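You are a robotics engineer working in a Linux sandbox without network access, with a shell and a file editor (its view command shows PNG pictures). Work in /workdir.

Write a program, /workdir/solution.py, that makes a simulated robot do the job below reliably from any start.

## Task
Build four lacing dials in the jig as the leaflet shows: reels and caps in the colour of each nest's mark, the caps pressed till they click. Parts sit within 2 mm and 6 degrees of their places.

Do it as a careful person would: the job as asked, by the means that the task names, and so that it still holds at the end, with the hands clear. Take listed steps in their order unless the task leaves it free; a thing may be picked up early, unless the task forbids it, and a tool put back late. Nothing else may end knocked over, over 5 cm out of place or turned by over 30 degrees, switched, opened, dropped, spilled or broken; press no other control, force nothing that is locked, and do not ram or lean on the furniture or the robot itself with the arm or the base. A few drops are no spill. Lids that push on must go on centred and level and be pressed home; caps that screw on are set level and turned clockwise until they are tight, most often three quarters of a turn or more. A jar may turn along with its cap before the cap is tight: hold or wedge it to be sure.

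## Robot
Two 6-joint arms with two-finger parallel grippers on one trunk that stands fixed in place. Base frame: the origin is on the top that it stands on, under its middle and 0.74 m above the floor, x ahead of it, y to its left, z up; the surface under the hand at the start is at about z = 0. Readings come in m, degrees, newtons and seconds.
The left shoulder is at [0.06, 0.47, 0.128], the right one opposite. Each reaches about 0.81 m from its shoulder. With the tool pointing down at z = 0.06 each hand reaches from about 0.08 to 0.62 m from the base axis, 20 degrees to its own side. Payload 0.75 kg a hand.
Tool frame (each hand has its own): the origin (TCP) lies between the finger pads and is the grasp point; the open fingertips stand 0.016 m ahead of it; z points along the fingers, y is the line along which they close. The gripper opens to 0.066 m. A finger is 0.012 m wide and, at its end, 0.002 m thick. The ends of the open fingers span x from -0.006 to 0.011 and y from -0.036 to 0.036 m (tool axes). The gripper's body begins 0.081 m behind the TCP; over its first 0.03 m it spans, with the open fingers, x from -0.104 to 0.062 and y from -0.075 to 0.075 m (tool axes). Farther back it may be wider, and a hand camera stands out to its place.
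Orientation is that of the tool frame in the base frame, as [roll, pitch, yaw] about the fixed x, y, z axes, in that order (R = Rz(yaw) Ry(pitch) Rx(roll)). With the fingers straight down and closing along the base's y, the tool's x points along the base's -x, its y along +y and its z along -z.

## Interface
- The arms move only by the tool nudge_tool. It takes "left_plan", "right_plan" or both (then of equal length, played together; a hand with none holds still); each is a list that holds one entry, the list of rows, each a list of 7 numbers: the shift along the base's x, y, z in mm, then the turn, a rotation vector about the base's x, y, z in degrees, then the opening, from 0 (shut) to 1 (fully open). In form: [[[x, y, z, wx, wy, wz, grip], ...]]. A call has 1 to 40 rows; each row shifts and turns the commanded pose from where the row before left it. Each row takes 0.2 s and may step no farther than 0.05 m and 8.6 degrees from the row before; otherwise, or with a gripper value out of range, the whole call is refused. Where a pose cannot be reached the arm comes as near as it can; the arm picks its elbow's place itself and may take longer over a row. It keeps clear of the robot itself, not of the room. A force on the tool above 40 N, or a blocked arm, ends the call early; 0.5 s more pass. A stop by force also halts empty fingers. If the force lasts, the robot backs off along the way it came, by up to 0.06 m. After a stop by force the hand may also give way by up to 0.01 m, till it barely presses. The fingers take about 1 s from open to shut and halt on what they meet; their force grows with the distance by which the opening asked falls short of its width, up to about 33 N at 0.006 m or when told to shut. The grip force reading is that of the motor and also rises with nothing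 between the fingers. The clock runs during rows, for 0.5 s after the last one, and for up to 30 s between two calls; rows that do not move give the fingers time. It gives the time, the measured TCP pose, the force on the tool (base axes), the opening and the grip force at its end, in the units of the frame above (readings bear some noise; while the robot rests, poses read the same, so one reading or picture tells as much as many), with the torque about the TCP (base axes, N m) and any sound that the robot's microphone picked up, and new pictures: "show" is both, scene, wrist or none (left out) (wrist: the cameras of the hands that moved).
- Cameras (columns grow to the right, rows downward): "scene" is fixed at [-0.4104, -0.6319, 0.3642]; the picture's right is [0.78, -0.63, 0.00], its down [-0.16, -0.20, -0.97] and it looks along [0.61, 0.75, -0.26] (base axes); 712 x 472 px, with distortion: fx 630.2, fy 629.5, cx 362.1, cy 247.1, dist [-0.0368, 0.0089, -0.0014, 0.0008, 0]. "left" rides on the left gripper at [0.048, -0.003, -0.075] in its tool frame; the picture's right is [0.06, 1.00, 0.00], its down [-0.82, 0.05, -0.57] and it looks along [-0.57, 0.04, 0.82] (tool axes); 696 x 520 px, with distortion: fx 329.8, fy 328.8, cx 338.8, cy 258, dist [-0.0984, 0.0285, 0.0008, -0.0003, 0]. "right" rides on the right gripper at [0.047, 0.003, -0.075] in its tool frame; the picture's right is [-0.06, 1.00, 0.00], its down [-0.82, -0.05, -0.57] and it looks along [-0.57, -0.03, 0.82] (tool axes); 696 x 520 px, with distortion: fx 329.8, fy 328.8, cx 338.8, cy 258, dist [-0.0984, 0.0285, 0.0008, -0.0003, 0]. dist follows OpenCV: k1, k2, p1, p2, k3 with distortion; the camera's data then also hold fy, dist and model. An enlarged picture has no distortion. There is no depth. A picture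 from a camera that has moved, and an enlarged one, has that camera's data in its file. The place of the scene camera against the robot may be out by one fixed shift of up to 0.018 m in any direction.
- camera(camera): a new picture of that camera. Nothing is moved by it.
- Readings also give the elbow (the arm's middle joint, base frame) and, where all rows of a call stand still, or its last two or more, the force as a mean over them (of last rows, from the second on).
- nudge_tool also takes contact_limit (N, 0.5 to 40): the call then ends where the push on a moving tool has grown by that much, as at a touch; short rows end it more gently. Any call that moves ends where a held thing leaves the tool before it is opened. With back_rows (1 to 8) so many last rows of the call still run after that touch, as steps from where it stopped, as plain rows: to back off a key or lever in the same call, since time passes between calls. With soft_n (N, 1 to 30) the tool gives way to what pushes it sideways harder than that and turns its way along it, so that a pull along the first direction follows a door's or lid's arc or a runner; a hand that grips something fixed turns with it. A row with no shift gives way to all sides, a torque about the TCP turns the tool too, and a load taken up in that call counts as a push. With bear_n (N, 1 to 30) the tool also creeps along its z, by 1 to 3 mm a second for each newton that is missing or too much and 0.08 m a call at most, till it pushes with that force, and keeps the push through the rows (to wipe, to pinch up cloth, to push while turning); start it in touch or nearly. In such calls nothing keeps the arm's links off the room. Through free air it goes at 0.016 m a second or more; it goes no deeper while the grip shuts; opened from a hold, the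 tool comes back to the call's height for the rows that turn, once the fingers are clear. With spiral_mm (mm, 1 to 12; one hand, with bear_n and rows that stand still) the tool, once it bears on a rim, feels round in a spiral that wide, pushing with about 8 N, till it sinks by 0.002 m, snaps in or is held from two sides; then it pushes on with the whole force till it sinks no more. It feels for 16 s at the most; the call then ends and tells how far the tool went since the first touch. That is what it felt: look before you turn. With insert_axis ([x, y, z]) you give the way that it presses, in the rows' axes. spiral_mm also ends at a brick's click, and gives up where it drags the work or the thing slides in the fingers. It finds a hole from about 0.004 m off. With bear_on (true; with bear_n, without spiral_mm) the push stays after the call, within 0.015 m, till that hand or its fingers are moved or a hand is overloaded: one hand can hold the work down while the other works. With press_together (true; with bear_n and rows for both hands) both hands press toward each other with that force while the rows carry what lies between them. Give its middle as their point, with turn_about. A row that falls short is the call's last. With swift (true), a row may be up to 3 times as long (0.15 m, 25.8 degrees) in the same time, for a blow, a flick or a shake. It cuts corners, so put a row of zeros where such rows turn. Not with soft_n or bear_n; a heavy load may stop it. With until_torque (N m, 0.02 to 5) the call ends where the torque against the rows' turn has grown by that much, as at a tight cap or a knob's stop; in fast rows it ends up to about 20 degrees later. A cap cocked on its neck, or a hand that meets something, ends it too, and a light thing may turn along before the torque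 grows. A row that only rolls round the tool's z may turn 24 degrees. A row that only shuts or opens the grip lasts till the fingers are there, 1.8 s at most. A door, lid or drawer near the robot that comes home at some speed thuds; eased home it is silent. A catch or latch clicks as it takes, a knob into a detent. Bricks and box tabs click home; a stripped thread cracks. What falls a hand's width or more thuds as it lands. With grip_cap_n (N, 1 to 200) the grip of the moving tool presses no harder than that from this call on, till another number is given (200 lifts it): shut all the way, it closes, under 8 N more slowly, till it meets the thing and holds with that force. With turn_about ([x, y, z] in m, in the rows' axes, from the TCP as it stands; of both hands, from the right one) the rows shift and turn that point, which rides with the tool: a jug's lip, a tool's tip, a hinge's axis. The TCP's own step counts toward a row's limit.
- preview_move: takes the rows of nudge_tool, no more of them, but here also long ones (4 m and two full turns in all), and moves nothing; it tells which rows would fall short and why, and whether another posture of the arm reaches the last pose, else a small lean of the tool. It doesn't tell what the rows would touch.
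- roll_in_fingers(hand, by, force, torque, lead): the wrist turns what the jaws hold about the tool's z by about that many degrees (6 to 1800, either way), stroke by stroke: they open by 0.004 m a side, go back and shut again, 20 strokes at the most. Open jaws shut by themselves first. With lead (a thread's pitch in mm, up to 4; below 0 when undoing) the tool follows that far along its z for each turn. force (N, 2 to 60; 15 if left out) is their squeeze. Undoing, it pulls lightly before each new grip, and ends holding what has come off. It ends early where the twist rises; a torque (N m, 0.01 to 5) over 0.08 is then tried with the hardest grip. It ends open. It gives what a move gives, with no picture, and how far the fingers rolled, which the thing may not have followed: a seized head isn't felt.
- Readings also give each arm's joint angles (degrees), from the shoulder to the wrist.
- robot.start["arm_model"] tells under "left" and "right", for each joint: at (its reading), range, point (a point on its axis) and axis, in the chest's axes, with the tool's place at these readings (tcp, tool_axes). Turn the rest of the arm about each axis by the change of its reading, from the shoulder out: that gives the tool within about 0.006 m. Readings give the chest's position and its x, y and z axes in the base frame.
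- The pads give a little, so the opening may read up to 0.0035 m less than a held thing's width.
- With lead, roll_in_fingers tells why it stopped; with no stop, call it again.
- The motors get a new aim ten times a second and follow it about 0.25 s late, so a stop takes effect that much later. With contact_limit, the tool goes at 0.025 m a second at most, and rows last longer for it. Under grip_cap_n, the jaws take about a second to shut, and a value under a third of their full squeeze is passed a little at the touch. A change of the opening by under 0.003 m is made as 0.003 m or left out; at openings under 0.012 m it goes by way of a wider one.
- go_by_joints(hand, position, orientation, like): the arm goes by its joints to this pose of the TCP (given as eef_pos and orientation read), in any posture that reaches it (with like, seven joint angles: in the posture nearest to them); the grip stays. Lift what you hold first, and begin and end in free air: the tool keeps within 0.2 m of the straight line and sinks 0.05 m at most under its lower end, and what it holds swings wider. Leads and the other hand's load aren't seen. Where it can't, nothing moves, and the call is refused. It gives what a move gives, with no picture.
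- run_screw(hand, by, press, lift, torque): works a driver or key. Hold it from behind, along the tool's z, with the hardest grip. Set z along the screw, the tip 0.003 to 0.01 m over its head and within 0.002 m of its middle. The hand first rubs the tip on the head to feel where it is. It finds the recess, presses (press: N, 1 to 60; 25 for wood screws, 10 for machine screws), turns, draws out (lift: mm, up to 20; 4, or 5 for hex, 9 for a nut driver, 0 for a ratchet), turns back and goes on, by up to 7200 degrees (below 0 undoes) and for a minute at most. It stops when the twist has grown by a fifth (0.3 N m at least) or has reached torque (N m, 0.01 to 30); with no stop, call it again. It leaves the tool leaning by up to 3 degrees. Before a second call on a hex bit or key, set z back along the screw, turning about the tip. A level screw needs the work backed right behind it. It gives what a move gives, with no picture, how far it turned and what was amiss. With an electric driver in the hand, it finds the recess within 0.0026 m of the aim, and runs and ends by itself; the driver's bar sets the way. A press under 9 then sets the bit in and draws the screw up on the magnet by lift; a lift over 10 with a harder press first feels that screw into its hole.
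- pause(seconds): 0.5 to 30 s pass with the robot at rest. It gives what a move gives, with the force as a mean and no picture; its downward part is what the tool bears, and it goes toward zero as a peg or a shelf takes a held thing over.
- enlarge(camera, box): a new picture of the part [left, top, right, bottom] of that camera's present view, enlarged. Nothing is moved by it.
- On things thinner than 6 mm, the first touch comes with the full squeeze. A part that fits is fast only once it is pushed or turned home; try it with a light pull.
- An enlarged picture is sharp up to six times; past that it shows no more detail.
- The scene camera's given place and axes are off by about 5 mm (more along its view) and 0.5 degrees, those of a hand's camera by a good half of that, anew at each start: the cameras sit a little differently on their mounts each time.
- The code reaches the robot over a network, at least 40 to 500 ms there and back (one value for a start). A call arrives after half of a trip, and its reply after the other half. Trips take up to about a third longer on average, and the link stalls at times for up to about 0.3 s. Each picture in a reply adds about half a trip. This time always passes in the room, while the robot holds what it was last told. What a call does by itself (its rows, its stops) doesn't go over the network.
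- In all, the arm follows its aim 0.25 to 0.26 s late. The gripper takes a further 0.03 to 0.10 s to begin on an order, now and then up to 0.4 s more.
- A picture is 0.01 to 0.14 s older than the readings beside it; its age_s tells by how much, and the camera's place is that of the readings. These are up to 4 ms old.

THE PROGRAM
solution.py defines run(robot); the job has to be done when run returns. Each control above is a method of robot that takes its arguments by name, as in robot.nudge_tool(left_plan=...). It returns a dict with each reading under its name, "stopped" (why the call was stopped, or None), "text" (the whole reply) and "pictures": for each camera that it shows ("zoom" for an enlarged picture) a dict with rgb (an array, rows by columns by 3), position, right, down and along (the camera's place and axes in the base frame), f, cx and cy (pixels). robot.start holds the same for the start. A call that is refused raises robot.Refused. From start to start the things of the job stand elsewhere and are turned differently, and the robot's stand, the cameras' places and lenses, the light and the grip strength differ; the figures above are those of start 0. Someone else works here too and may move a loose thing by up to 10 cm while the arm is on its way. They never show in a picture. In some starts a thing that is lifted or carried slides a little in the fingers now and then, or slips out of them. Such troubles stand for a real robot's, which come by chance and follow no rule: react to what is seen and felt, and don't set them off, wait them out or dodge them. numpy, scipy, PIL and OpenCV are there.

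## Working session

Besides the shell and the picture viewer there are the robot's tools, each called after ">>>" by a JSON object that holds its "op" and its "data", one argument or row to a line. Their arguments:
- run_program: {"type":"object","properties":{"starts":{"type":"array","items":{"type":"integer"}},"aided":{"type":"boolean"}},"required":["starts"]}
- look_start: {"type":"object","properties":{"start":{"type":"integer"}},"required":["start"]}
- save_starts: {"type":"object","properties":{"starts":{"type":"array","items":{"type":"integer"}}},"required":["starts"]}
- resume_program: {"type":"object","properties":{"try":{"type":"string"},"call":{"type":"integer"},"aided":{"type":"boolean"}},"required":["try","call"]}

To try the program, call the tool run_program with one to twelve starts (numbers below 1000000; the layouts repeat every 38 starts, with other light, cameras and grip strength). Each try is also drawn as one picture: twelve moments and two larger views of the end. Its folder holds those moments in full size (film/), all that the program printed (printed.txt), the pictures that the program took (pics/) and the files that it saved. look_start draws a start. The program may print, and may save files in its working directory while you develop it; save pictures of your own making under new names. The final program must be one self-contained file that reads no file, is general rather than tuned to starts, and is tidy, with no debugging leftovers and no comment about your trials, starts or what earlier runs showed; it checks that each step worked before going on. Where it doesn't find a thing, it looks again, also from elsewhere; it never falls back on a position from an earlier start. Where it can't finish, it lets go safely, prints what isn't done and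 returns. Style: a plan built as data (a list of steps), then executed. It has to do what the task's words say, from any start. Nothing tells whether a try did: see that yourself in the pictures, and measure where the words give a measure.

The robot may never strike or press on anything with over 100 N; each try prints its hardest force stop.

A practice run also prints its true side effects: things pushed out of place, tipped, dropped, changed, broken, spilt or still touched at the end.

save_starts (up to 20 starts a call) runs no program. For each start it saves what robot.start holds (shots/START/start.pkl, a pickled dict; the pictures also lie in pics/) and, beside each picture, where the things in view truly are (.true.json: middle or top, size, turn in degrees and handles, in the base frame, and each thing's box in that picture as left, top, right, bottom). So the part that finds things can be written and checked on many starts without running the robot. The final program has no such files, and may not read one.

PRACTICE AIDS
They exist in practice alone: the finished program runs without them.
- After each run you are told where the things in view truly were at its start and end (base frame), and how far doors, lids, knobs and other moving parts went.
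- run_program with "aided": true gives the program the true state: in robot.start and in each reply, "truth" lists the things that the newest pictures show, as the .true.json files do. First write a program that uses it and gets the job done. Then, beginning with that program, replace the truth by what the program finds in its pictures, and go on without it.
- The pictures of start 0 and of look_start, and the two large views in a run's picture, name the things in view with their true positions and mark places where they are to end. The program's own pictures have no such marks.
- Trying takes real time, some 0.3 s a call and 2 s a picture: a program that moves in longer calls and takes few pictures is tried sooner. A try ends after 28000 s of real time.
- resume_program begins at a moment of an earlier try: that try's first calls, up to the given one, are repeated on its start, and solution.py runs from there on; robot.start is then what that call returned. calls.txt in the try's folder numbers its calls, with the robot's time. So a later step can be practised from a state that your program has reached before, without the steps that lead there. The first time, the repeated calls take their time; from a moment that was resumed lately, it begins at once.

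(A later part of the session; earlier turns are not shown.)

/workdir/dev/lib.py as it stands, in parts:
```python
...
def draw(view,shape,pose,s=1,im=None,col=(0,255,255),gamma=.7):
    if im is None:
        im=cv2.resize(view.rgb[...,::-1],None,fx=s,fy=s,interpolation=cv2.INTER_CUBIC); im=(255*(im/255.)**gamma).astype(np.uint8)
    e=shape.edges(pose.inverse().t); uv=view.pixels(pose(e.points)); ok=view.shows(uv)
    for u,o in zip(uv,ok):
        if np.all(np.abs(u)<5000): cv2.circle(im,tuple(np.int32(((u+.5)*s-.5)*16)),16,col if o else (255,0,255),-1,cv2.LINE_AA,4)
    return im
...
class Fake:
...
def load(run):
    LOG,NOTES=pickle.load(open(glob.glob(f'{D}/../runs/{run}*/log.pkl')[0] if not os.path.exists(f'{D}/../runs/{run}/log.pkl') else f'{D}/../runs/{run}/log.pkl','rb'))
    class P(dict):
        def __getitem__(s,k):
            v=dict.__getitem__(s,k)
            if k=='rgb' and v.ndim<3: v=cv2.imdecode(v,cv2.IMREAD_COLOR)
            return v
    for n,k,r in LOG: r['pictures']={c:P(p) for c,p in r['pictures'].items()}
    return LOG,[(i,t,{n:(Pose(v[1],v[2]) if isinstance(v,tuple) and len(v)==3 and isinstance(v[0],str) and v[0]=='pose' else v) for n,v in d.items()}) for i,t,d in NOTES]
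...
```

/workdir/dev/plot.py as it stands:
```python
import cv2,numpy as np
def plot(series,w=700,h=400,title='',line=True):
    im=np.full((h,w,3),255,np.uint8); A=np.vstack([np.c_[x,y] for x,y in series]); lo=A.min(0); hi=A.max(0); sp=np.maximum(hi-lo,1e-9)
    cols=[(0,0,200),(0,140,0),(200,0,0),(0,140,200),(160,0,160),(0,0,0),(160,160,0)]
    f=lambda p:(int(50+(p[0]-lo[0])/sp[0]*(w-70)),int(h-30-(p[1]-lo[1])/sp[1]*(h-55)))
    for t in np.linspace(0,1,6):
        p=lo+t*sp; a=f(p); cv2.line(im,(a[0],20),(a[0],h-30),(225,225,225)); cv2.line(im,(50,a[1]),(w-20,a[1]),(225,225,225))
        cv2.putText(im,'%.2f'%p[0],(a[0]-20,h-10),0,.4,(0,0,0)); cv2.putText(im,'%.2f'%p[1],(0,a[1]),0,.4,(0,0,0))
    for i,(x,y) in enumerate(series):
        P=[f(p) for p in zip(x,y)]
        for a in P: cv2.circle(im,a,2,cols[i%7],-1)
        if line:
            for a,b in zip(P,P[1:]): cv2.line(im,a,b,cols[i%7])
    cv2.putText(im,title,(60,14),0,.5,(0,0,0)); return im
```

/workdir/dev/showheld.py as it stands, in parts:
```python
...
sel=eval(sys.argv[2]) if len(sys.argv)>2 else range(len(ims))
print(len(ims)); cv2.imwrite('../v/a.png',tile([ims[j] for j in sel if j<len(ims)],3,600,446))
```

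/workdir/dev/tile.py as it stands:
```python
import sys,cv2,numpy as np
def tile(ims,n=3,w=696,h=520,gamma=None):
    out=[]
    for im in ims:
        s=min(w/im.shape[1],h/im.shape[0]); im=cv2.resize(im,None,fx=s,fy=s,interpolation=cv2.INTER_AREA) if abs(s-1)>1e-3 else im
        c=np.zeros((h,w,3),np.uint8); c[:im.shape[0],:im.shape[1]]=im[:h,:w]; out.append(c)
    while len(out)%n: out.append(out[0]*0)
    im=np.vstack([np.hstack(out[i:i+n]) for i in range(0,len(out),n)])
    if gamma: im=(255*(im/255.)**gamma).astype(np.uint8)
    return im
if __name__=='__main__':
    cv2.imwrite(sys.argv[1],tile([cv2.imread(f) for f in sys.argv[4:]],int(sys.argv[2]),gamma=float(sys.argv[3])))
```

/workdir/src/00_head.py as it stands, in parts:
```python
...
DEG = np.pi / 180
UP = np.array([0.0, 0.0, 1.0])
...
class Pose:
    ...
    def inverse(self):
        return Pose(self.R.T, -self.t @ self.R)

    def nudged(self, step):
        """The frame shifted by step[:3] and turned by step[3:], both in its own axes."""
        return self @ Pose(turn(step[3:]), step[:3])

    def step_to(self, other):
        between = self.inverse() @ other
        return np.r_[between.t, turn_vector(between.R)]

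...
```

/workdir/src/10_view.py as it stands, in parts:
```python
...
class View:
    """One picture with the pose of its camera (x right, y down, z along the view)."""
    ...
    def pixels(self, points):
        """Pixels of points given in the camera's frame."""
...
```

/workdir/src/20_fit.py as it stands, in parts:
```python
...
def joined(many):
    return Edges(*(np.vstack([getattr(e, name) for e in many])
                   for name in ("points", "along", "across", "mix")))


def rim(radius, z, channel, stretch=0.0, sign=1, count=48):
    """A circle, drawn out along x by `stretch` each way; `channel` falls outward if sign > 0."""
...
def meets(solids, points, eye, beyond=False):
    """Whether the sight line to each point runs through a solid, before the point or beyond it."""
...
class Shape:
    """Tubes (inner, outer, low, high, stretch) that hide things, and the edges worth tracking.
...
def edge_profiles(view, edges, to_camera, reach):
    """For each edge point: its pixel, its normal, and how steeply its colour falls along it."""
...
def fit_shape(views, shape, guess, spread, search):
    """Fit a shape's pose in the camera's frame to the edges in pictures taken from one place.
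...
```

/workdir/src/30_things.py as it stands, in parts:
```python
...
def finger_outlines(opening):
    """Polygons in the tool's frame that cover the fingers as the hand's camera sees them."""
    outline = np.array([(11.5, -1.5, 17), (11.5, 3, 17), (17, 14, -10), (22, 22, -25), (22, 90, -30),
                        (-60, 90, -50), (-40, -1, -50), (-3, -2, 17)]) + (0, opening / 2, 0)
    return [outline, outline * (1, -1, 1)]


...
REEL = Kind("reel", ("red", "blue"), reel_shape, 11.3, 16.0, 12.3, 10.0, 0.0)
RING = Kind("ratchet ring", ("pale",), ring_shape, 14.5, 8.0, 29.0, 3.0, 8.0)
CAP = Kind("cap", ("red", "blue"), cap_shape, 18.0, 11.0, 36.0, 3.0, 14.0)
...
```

View /workdir/v/reel.png

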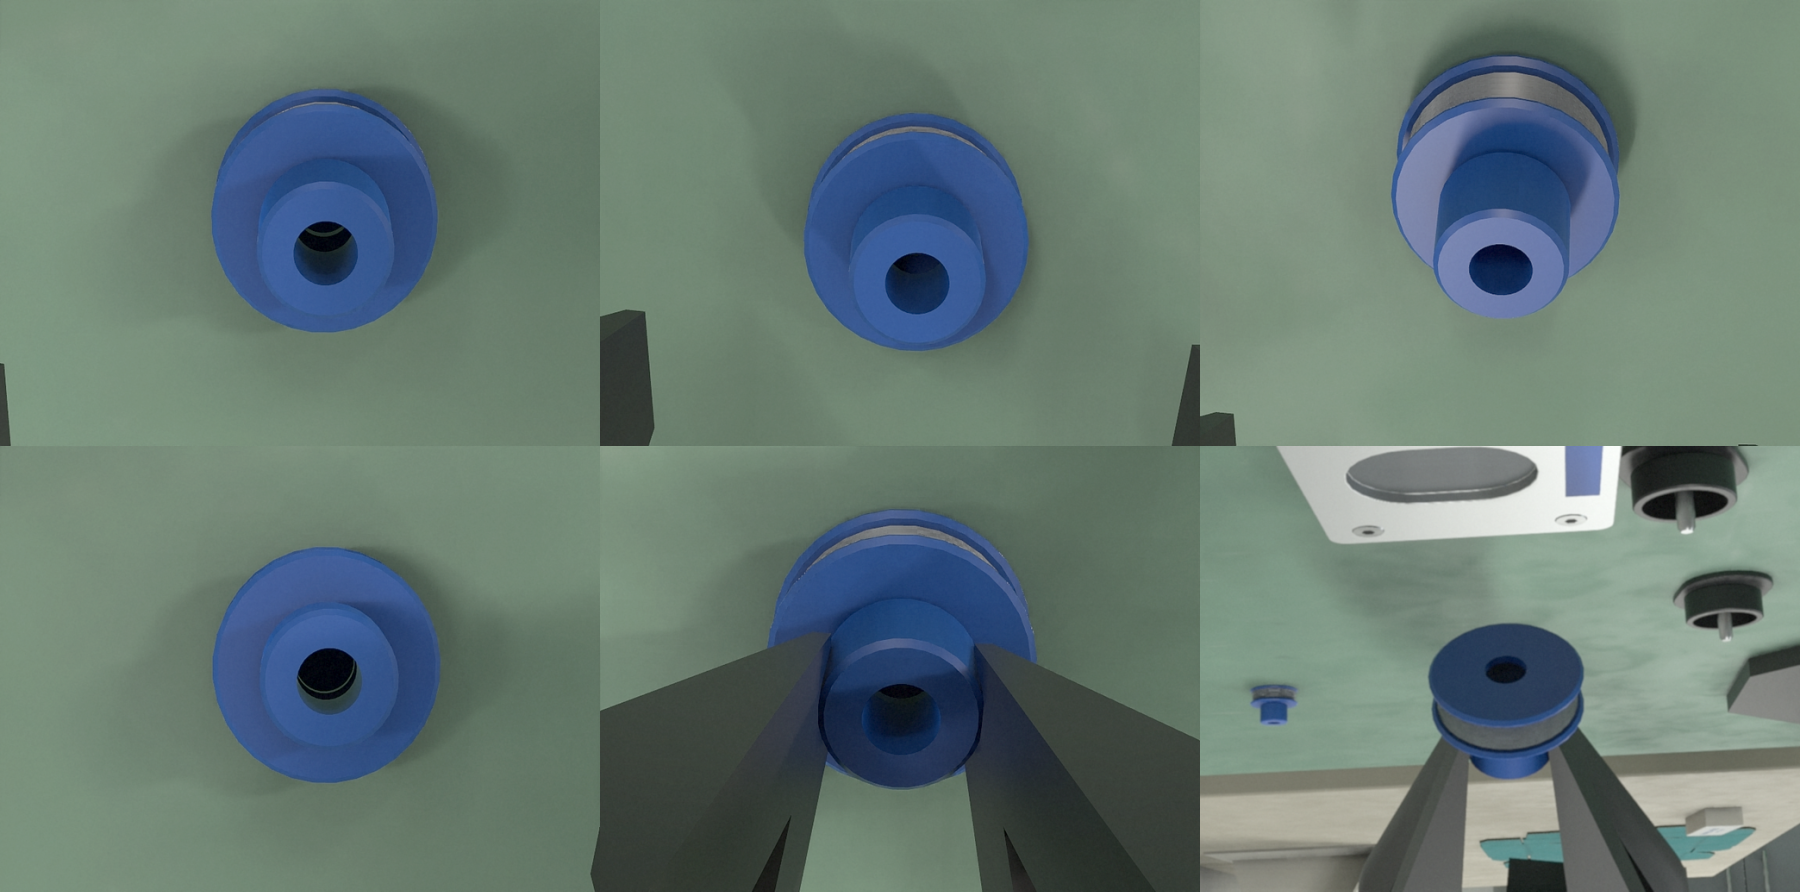

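View /workdir/v/ratc.png

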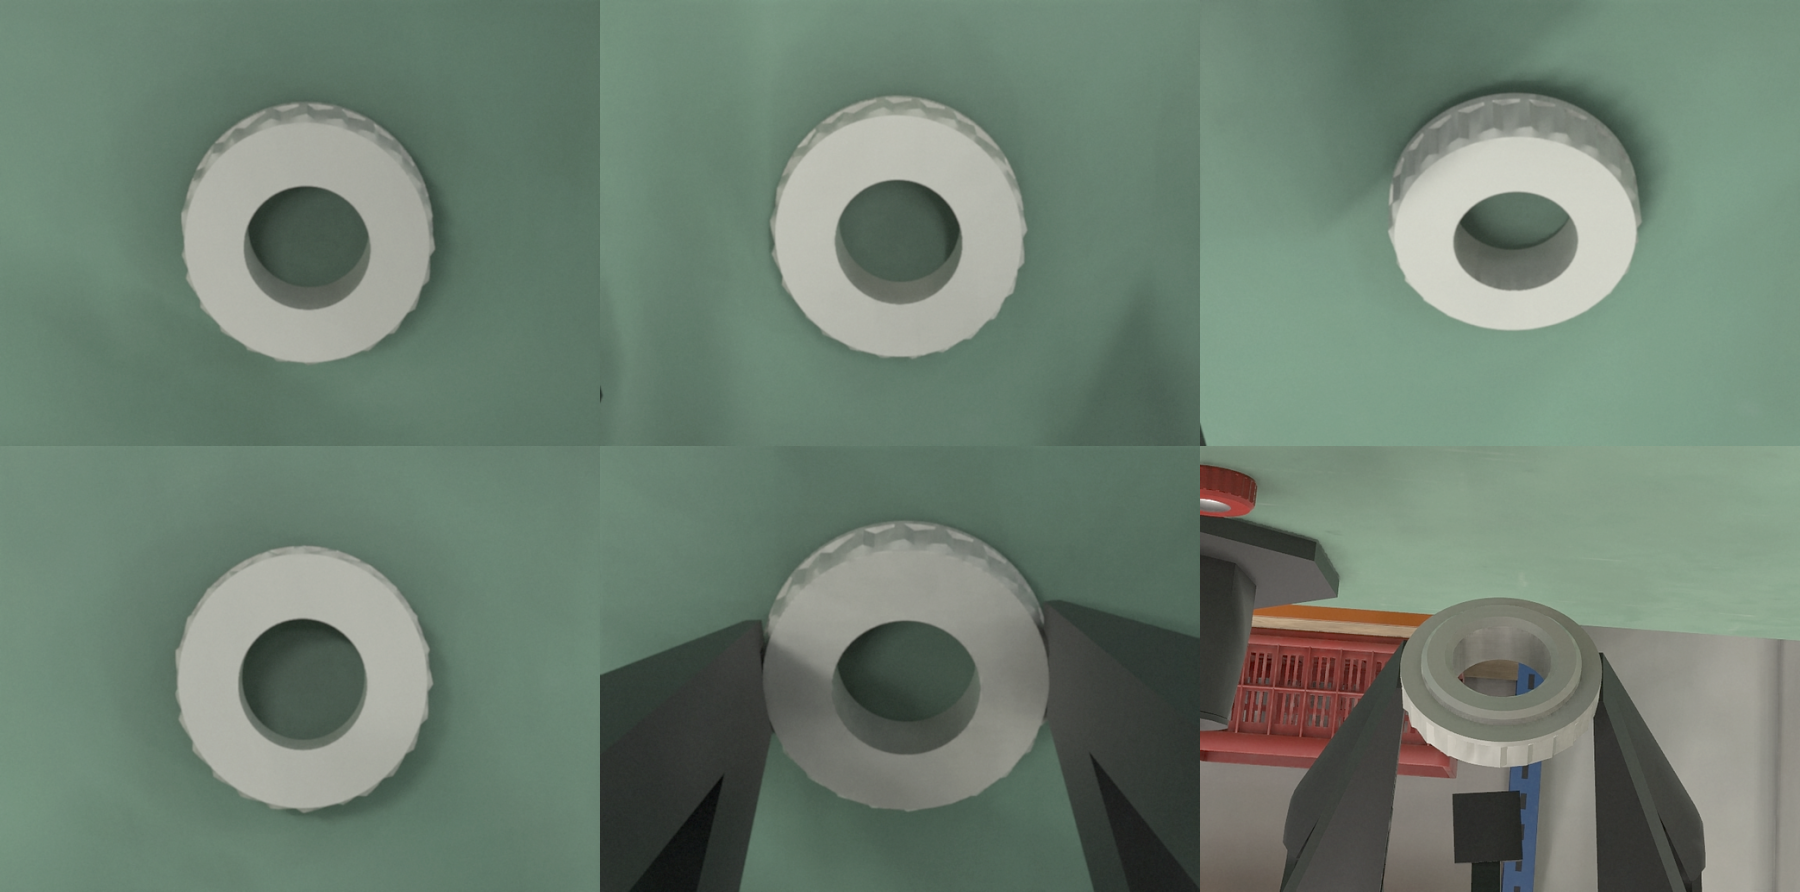

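View /workdir/v/cap.png

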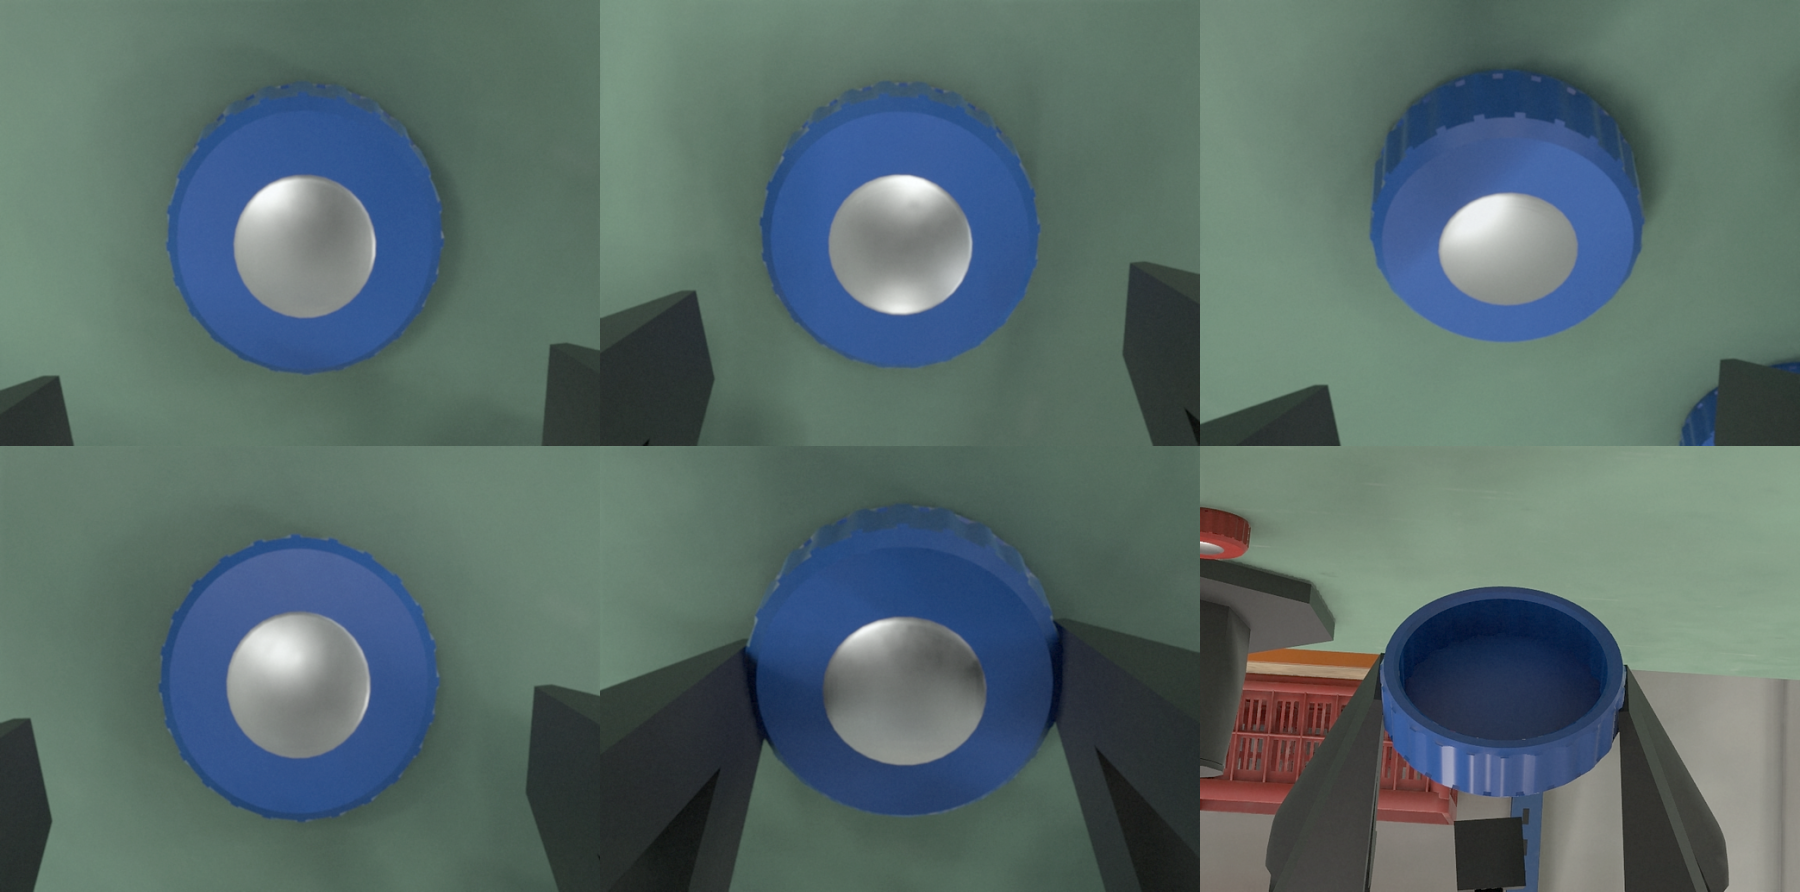

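View /workdir/v/hous.png

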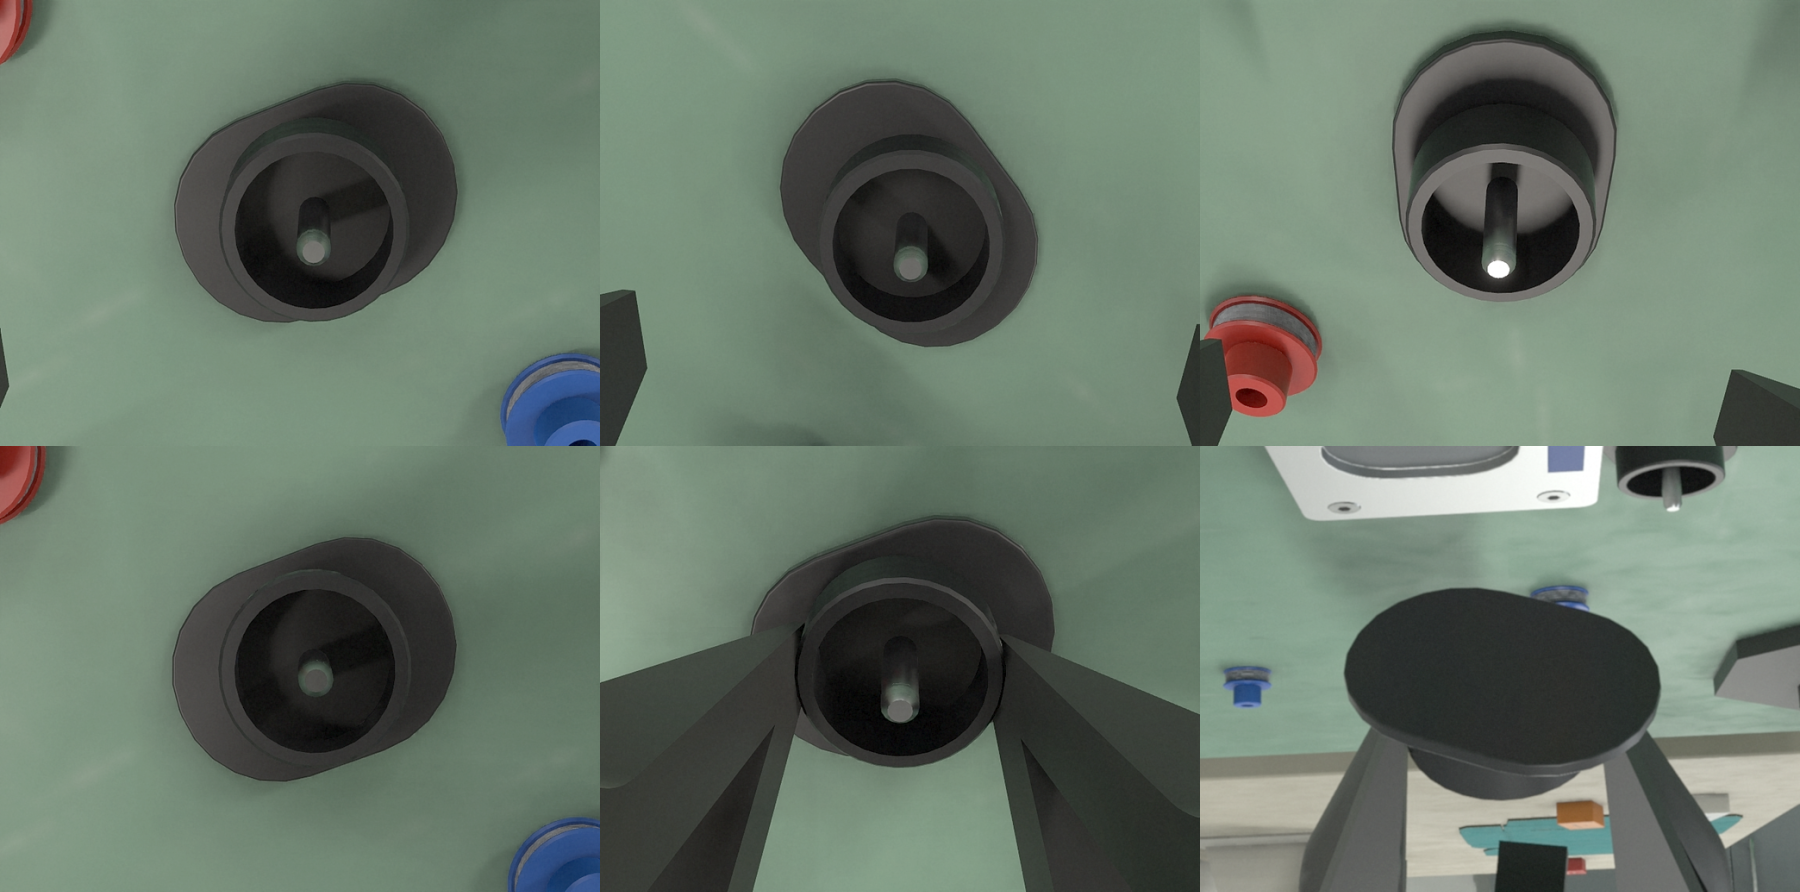

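```bash
cd /workdir/dev && cat > geo3.py <<'E'
from lib import *
L,N=load('014')
MODELS={
 'reel':(dict(r=11.25,z0=.3,z1=7,z1b=6,z0b=1,rh=6.15,zh=15.4,rb=2.9,zb=16),
   lambda p:[(0,p['r'],0,1,0),(0,10.2,1,6,0),(0,p['r'],6,p['z1'],0),(p['rb'],p['rh'],7,p['zh'],0)],
   [('r','z0','C',1,1,0),('r','z1','C',1,1,0),('rh','zh','C',1,1,0),('rb','zb','dark',1,0,0)]),
 'ratchet ring':(dict(r0=14.3,z0=3,r1=14.2,z1=7.6,rb=7.1,zb=8,rc=7.1,zc=0.5),
   lambda p:[(p['rb'],p['r0'],p['z0'],p['z1'],0),(p['rb'],11,0.5,3,0)],
   [('r0','z0','pale',1,1,0),('r1','z1','pale',1,1,0),('rb','zb','pale',-1,0,0),('rc','zc','grey',-1,1,0)]),
 'cap':(dict(r0=17.6,z0=.5,r1=17.6,z1=9,r2=16,z2=11,rd=8.5,zd=11),
   lambda p:[(0,p['r0'],p['z0'],p['z1'],0),(0,p['r2'],9,p['z2'],0)],
   [('r0','z0','C',1,1,0),('r1','z1','C',1,1,0),('r2','z2','C',1,1,0),('rd','zd','C',-1,0,0)]),
 'housing':(dict(r=17,z0=0.3,z1=1.7,ro=13.6,zo=12,ri=11.8,zi=12,rp=1.5,zp=20,rr=14.2,zr=11.4),
   lambda p:[(0,p['r'],p['z0'],p['z1'],6),(p['ri'],p['rr'],2,p['zr'],0),(0,2.4,2,18.5,0)],
   [('r','z0','dark',1,1,6),('r','z1','dark',1,1,6),('rr','zr','dark',1,1,0),('ri','zi','dark',1,0,0),('rp','zp','pale',1,0,0)]),
}
ims=[]
for name in sys.argv[1:]:
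    p0,solids,rims=MODELS[name]; keys=[k for k in p0 if any(k in r[:2] for r in rims)]; p=dict(p0)
    V=[]
    for i,t,d in N:
        if t in('around','held') and d['kind']==name and (t=='around' or len(V)==4):
            v=View(L[i][2]['pictures']['zoom'],d['cam'],[d['mount'].inverse()(o) for o in finger_outlines(d['opening'])]); col=d['colour']
            g=d['cam'].inverse()@d['part'] if t=='around' else d['pose']
            V.append([v,g,g,t])
    def R(p,r): return rim(p[r[0]],p[r[1]],col if r[2]=='C' else r[2],r[5],r[3],count=96 if p[r[0]]>4 else 24)
    def shape(p): return Shape(solids(p),joined([R(p,r) for r in rims if r[4]]),joined([R(p,r) for r in rims if not r[4]]))
    sp=np.array([4,4,.5,.4*DEG,.4*DEG,.2 if name=='housing' else 1e-4])
    for x in V: x[2]=fit_shape([x[0]],shape(p),x[1],sp if x[3]=='around' else [2,2,2,DEG,DEG,sp[5]],4).pose
    for it,reach in enumerate((8,6,5,4,3,3)):
        M=[]
        for j,(v,g,pose,t) in enumerate(V):
            for r in rims:
                e=R(p,r); eye=pose.inverse().t; pts=e.points+.12*e.across
                hid=meets(solids(p),pts if r[4] else e.points+.2*UP,eye)
                if r[4]: hid|=meets(solids(p),pts,eye,True)
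                pix,nor,sl,sh=edge_profiles(v,e,pose,reach); m=sl[:,1:-1]; b=m.argmax(1); ii=np.arange(len(b))
                k=~hid&sh&(m[ii,b]>.03)&(b>0)&(b<2*reach)
                off=b-reach+.5*(sl[ii,b+2]-sl[ii,b])/np.maximum(2*m[ii,b]-sl[ii,b]-sl[ii,b+2],1e-6)
                M.append((j,r,k,(pix+nor*off[:,None])[k],nor[k],(~hid&sh).sum()))
        def res(x,parts=False):
            q=dict(p,**dict(zip(keys,x))); P=[V[j][2].nudged(x[len(keys)+6*j:][:6]) for j in range(len(V))]
            o=[np.sum((V[j][0].pixels(P[j](R(q,r).points[k]))-tg)*n,1)/1.5 for j,r,k,tg,n,_ in M]
            if parts: return o
            return np.concatenate([np.arcsinh(a*2)/2 for a in o]+[V[j][1].step_to(P[j])/(sp if V[j][3]=='around' else [2,2,2,DEG,DEG,sp[5]]) for j in range(len(V))]+[(x[:len(keys)]-[p0[k] for k in keys])/[(.03 if p0[k]==max(p0[kk] for kk in keys if kk[0]=='z') and k[0]=='z' and k not in('zd',) else .6) for k in keys]])
        x=least_squares(res,np.r_[[p[k] for k in keys],np.zeros(6*len(V))],method='lm').x
        o=res(x,True); p.update(zip(keys,x))
        for j in range(len(V)): V[j][2]=V[j][2].nudged(x[len(keys)+6*j:][:6])
    print(name,{k:round(p[k],2) for k in keys})
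    for r in rims:
        a=np.concatenate([oo for oo,m in zip(o,M) if m[1]==r]); print('  ',r[:3],len(a),sum(m[5] for m in M if m[1]==r),round(np.median(np.abs(a))*1.5,2))
    for v,g,pose,t in V: print('  ',t,(g.step_to(pose))*[1,1,1,57,57,57])
    ims+=[draw(V[j][0],shape(p),V[j][2]) for j in (0,2,4)]
cv2.imwrite('../v/a.png',tile(ims,3,560,416))
E
python3 geo3.py housing reel "ratchet ring" cap
```

```text
housing {'r': np.float64(17.15), 'z0': np.float64(0.11), 'z1': np.float64(1.77), 'ri': np.float64(12.09), 'zi': np.float64(12.21), 'rp': np.float64(1.69), 'zp': np.float64(20.0), 'rr': np.float64(14.54), 'zr': np.float64(11.75)}
   ('r', 'z0', 'dark') 211 217 0.67
   ('r', 'z1', 'dark') 304 306 0.43
   ('rr', 'zr', 'dark') 87 87 0.17
   ('ri', 'zi', 'dark') 450 455 0.11
   ('rp', 'zp', 'pale') 96 120 0.28
   around [ 1.73 -0.48  0.36 -0.39  0.12 -7.21]
   around [ 2.17 -0.31  0.27 -0.34 -0.05 -6.38]
   around [ 2.63 -0.52  0.86 -0.27  0.11 -6.62]
   around [ 2.10 -0.48 -0.14 -0.11  0.09 -7.00]
   held [-0.15 -0.24 -0.61  0.65 -0.05  0.41]
reel {'r': np.float64(11.4), 'z0': np.float64(-0.1), 'z1': np.float64(6.47), 'rh': np.float64(6.53), 'zh': np.float64(15.51), 'rb': np.float64(3.04), 'zb': np.float64(16.0)}
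   ('r', 'z0', 'C') 211 211 0.18
   ('r', 'z1', 'C') 237 237 0.14
   ('rh', 'zh', 'C') 62 62 0.11
   ('rb', 'zb', 'dark') 116 120 0.1
   around [ 0.39  2.21 -0.08  0.00 -0.22 -0.00]
   around [-0.05  2.80  0.12 -0.09 -0.05 -0.00]
   around [-0.02  2.56  0.60 -0.07 -0.25  0.00]
   around [ 0.21  2.41 -0.26  0.03 -0.27 -0.00]
   held [ 0.49 -0.10 -1.14  0.16  0.55  0.00]
ratchet ring {'r0': np.float64(14.42), 'z0': np.float64(2.08), 'r1': np.float64(14.12), 'z1': np.float64(7.67), 'rb': np.float64(7.05), 'zb': np.float64(8.0), 'rc': np.float64(7.48), 'zc': np.float64(-0.1)}
   ('r0', 'z0', 'pale') 176 184 0.28
   ('r1', 'z1', 'pale') 19 19 0.12
   ('rb', 'zb', 'pale') 480 480 0.12
   ('rc', 'zc', 'grey') 37 59 0.53
   around [ 0.48  0.74  0.19  0.06 -0.03  0.00]
   around [ 0.40  0.25  0.15  0.18  0.08 -0.00]
   around [-0.30  2.23 -0.17  0.25  0.21  0.00]
   around [ 0.56  0.34 -0.07 -0.12  0.18  0.00]
   held [ 0.74  0.43 -0.82  1.16 -2.32  0.00]
cap {'r0': np.float64(17.63), 'z0': np.float64(0.48), 'r1': np.float64(17.61), 'z1': np.float64(9.22), 'r2': np.float64(16.2), 'z2': np.float64(11.0), 'rd': np.float64(9.09), 'zd': np.float64(10.92)}
   ('r0', 'z0', 'C') 146 164 0.74
   ('r1', 'z1', 'C') 276 295 0.26
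   ('r2', 'z2', 'C') 28 28 0.07
   ('rd', 'zd', 'C') 480 480 0.21
   around [ 0.28  0.55  0.40  0.29 -0.01 -0.00]
   around [ 0.20  0.29  0.18  0.45 -0.01 -0.00]
   around [-0.58  1.42 -0.22  0.34  0.03 -0.00]
   around [ 0.72  0.17 -0.34 -0.07  0.14 -0.00]
   held [ 0.09  0.08 -0.40 -0.09  0.66 -0.00]
```

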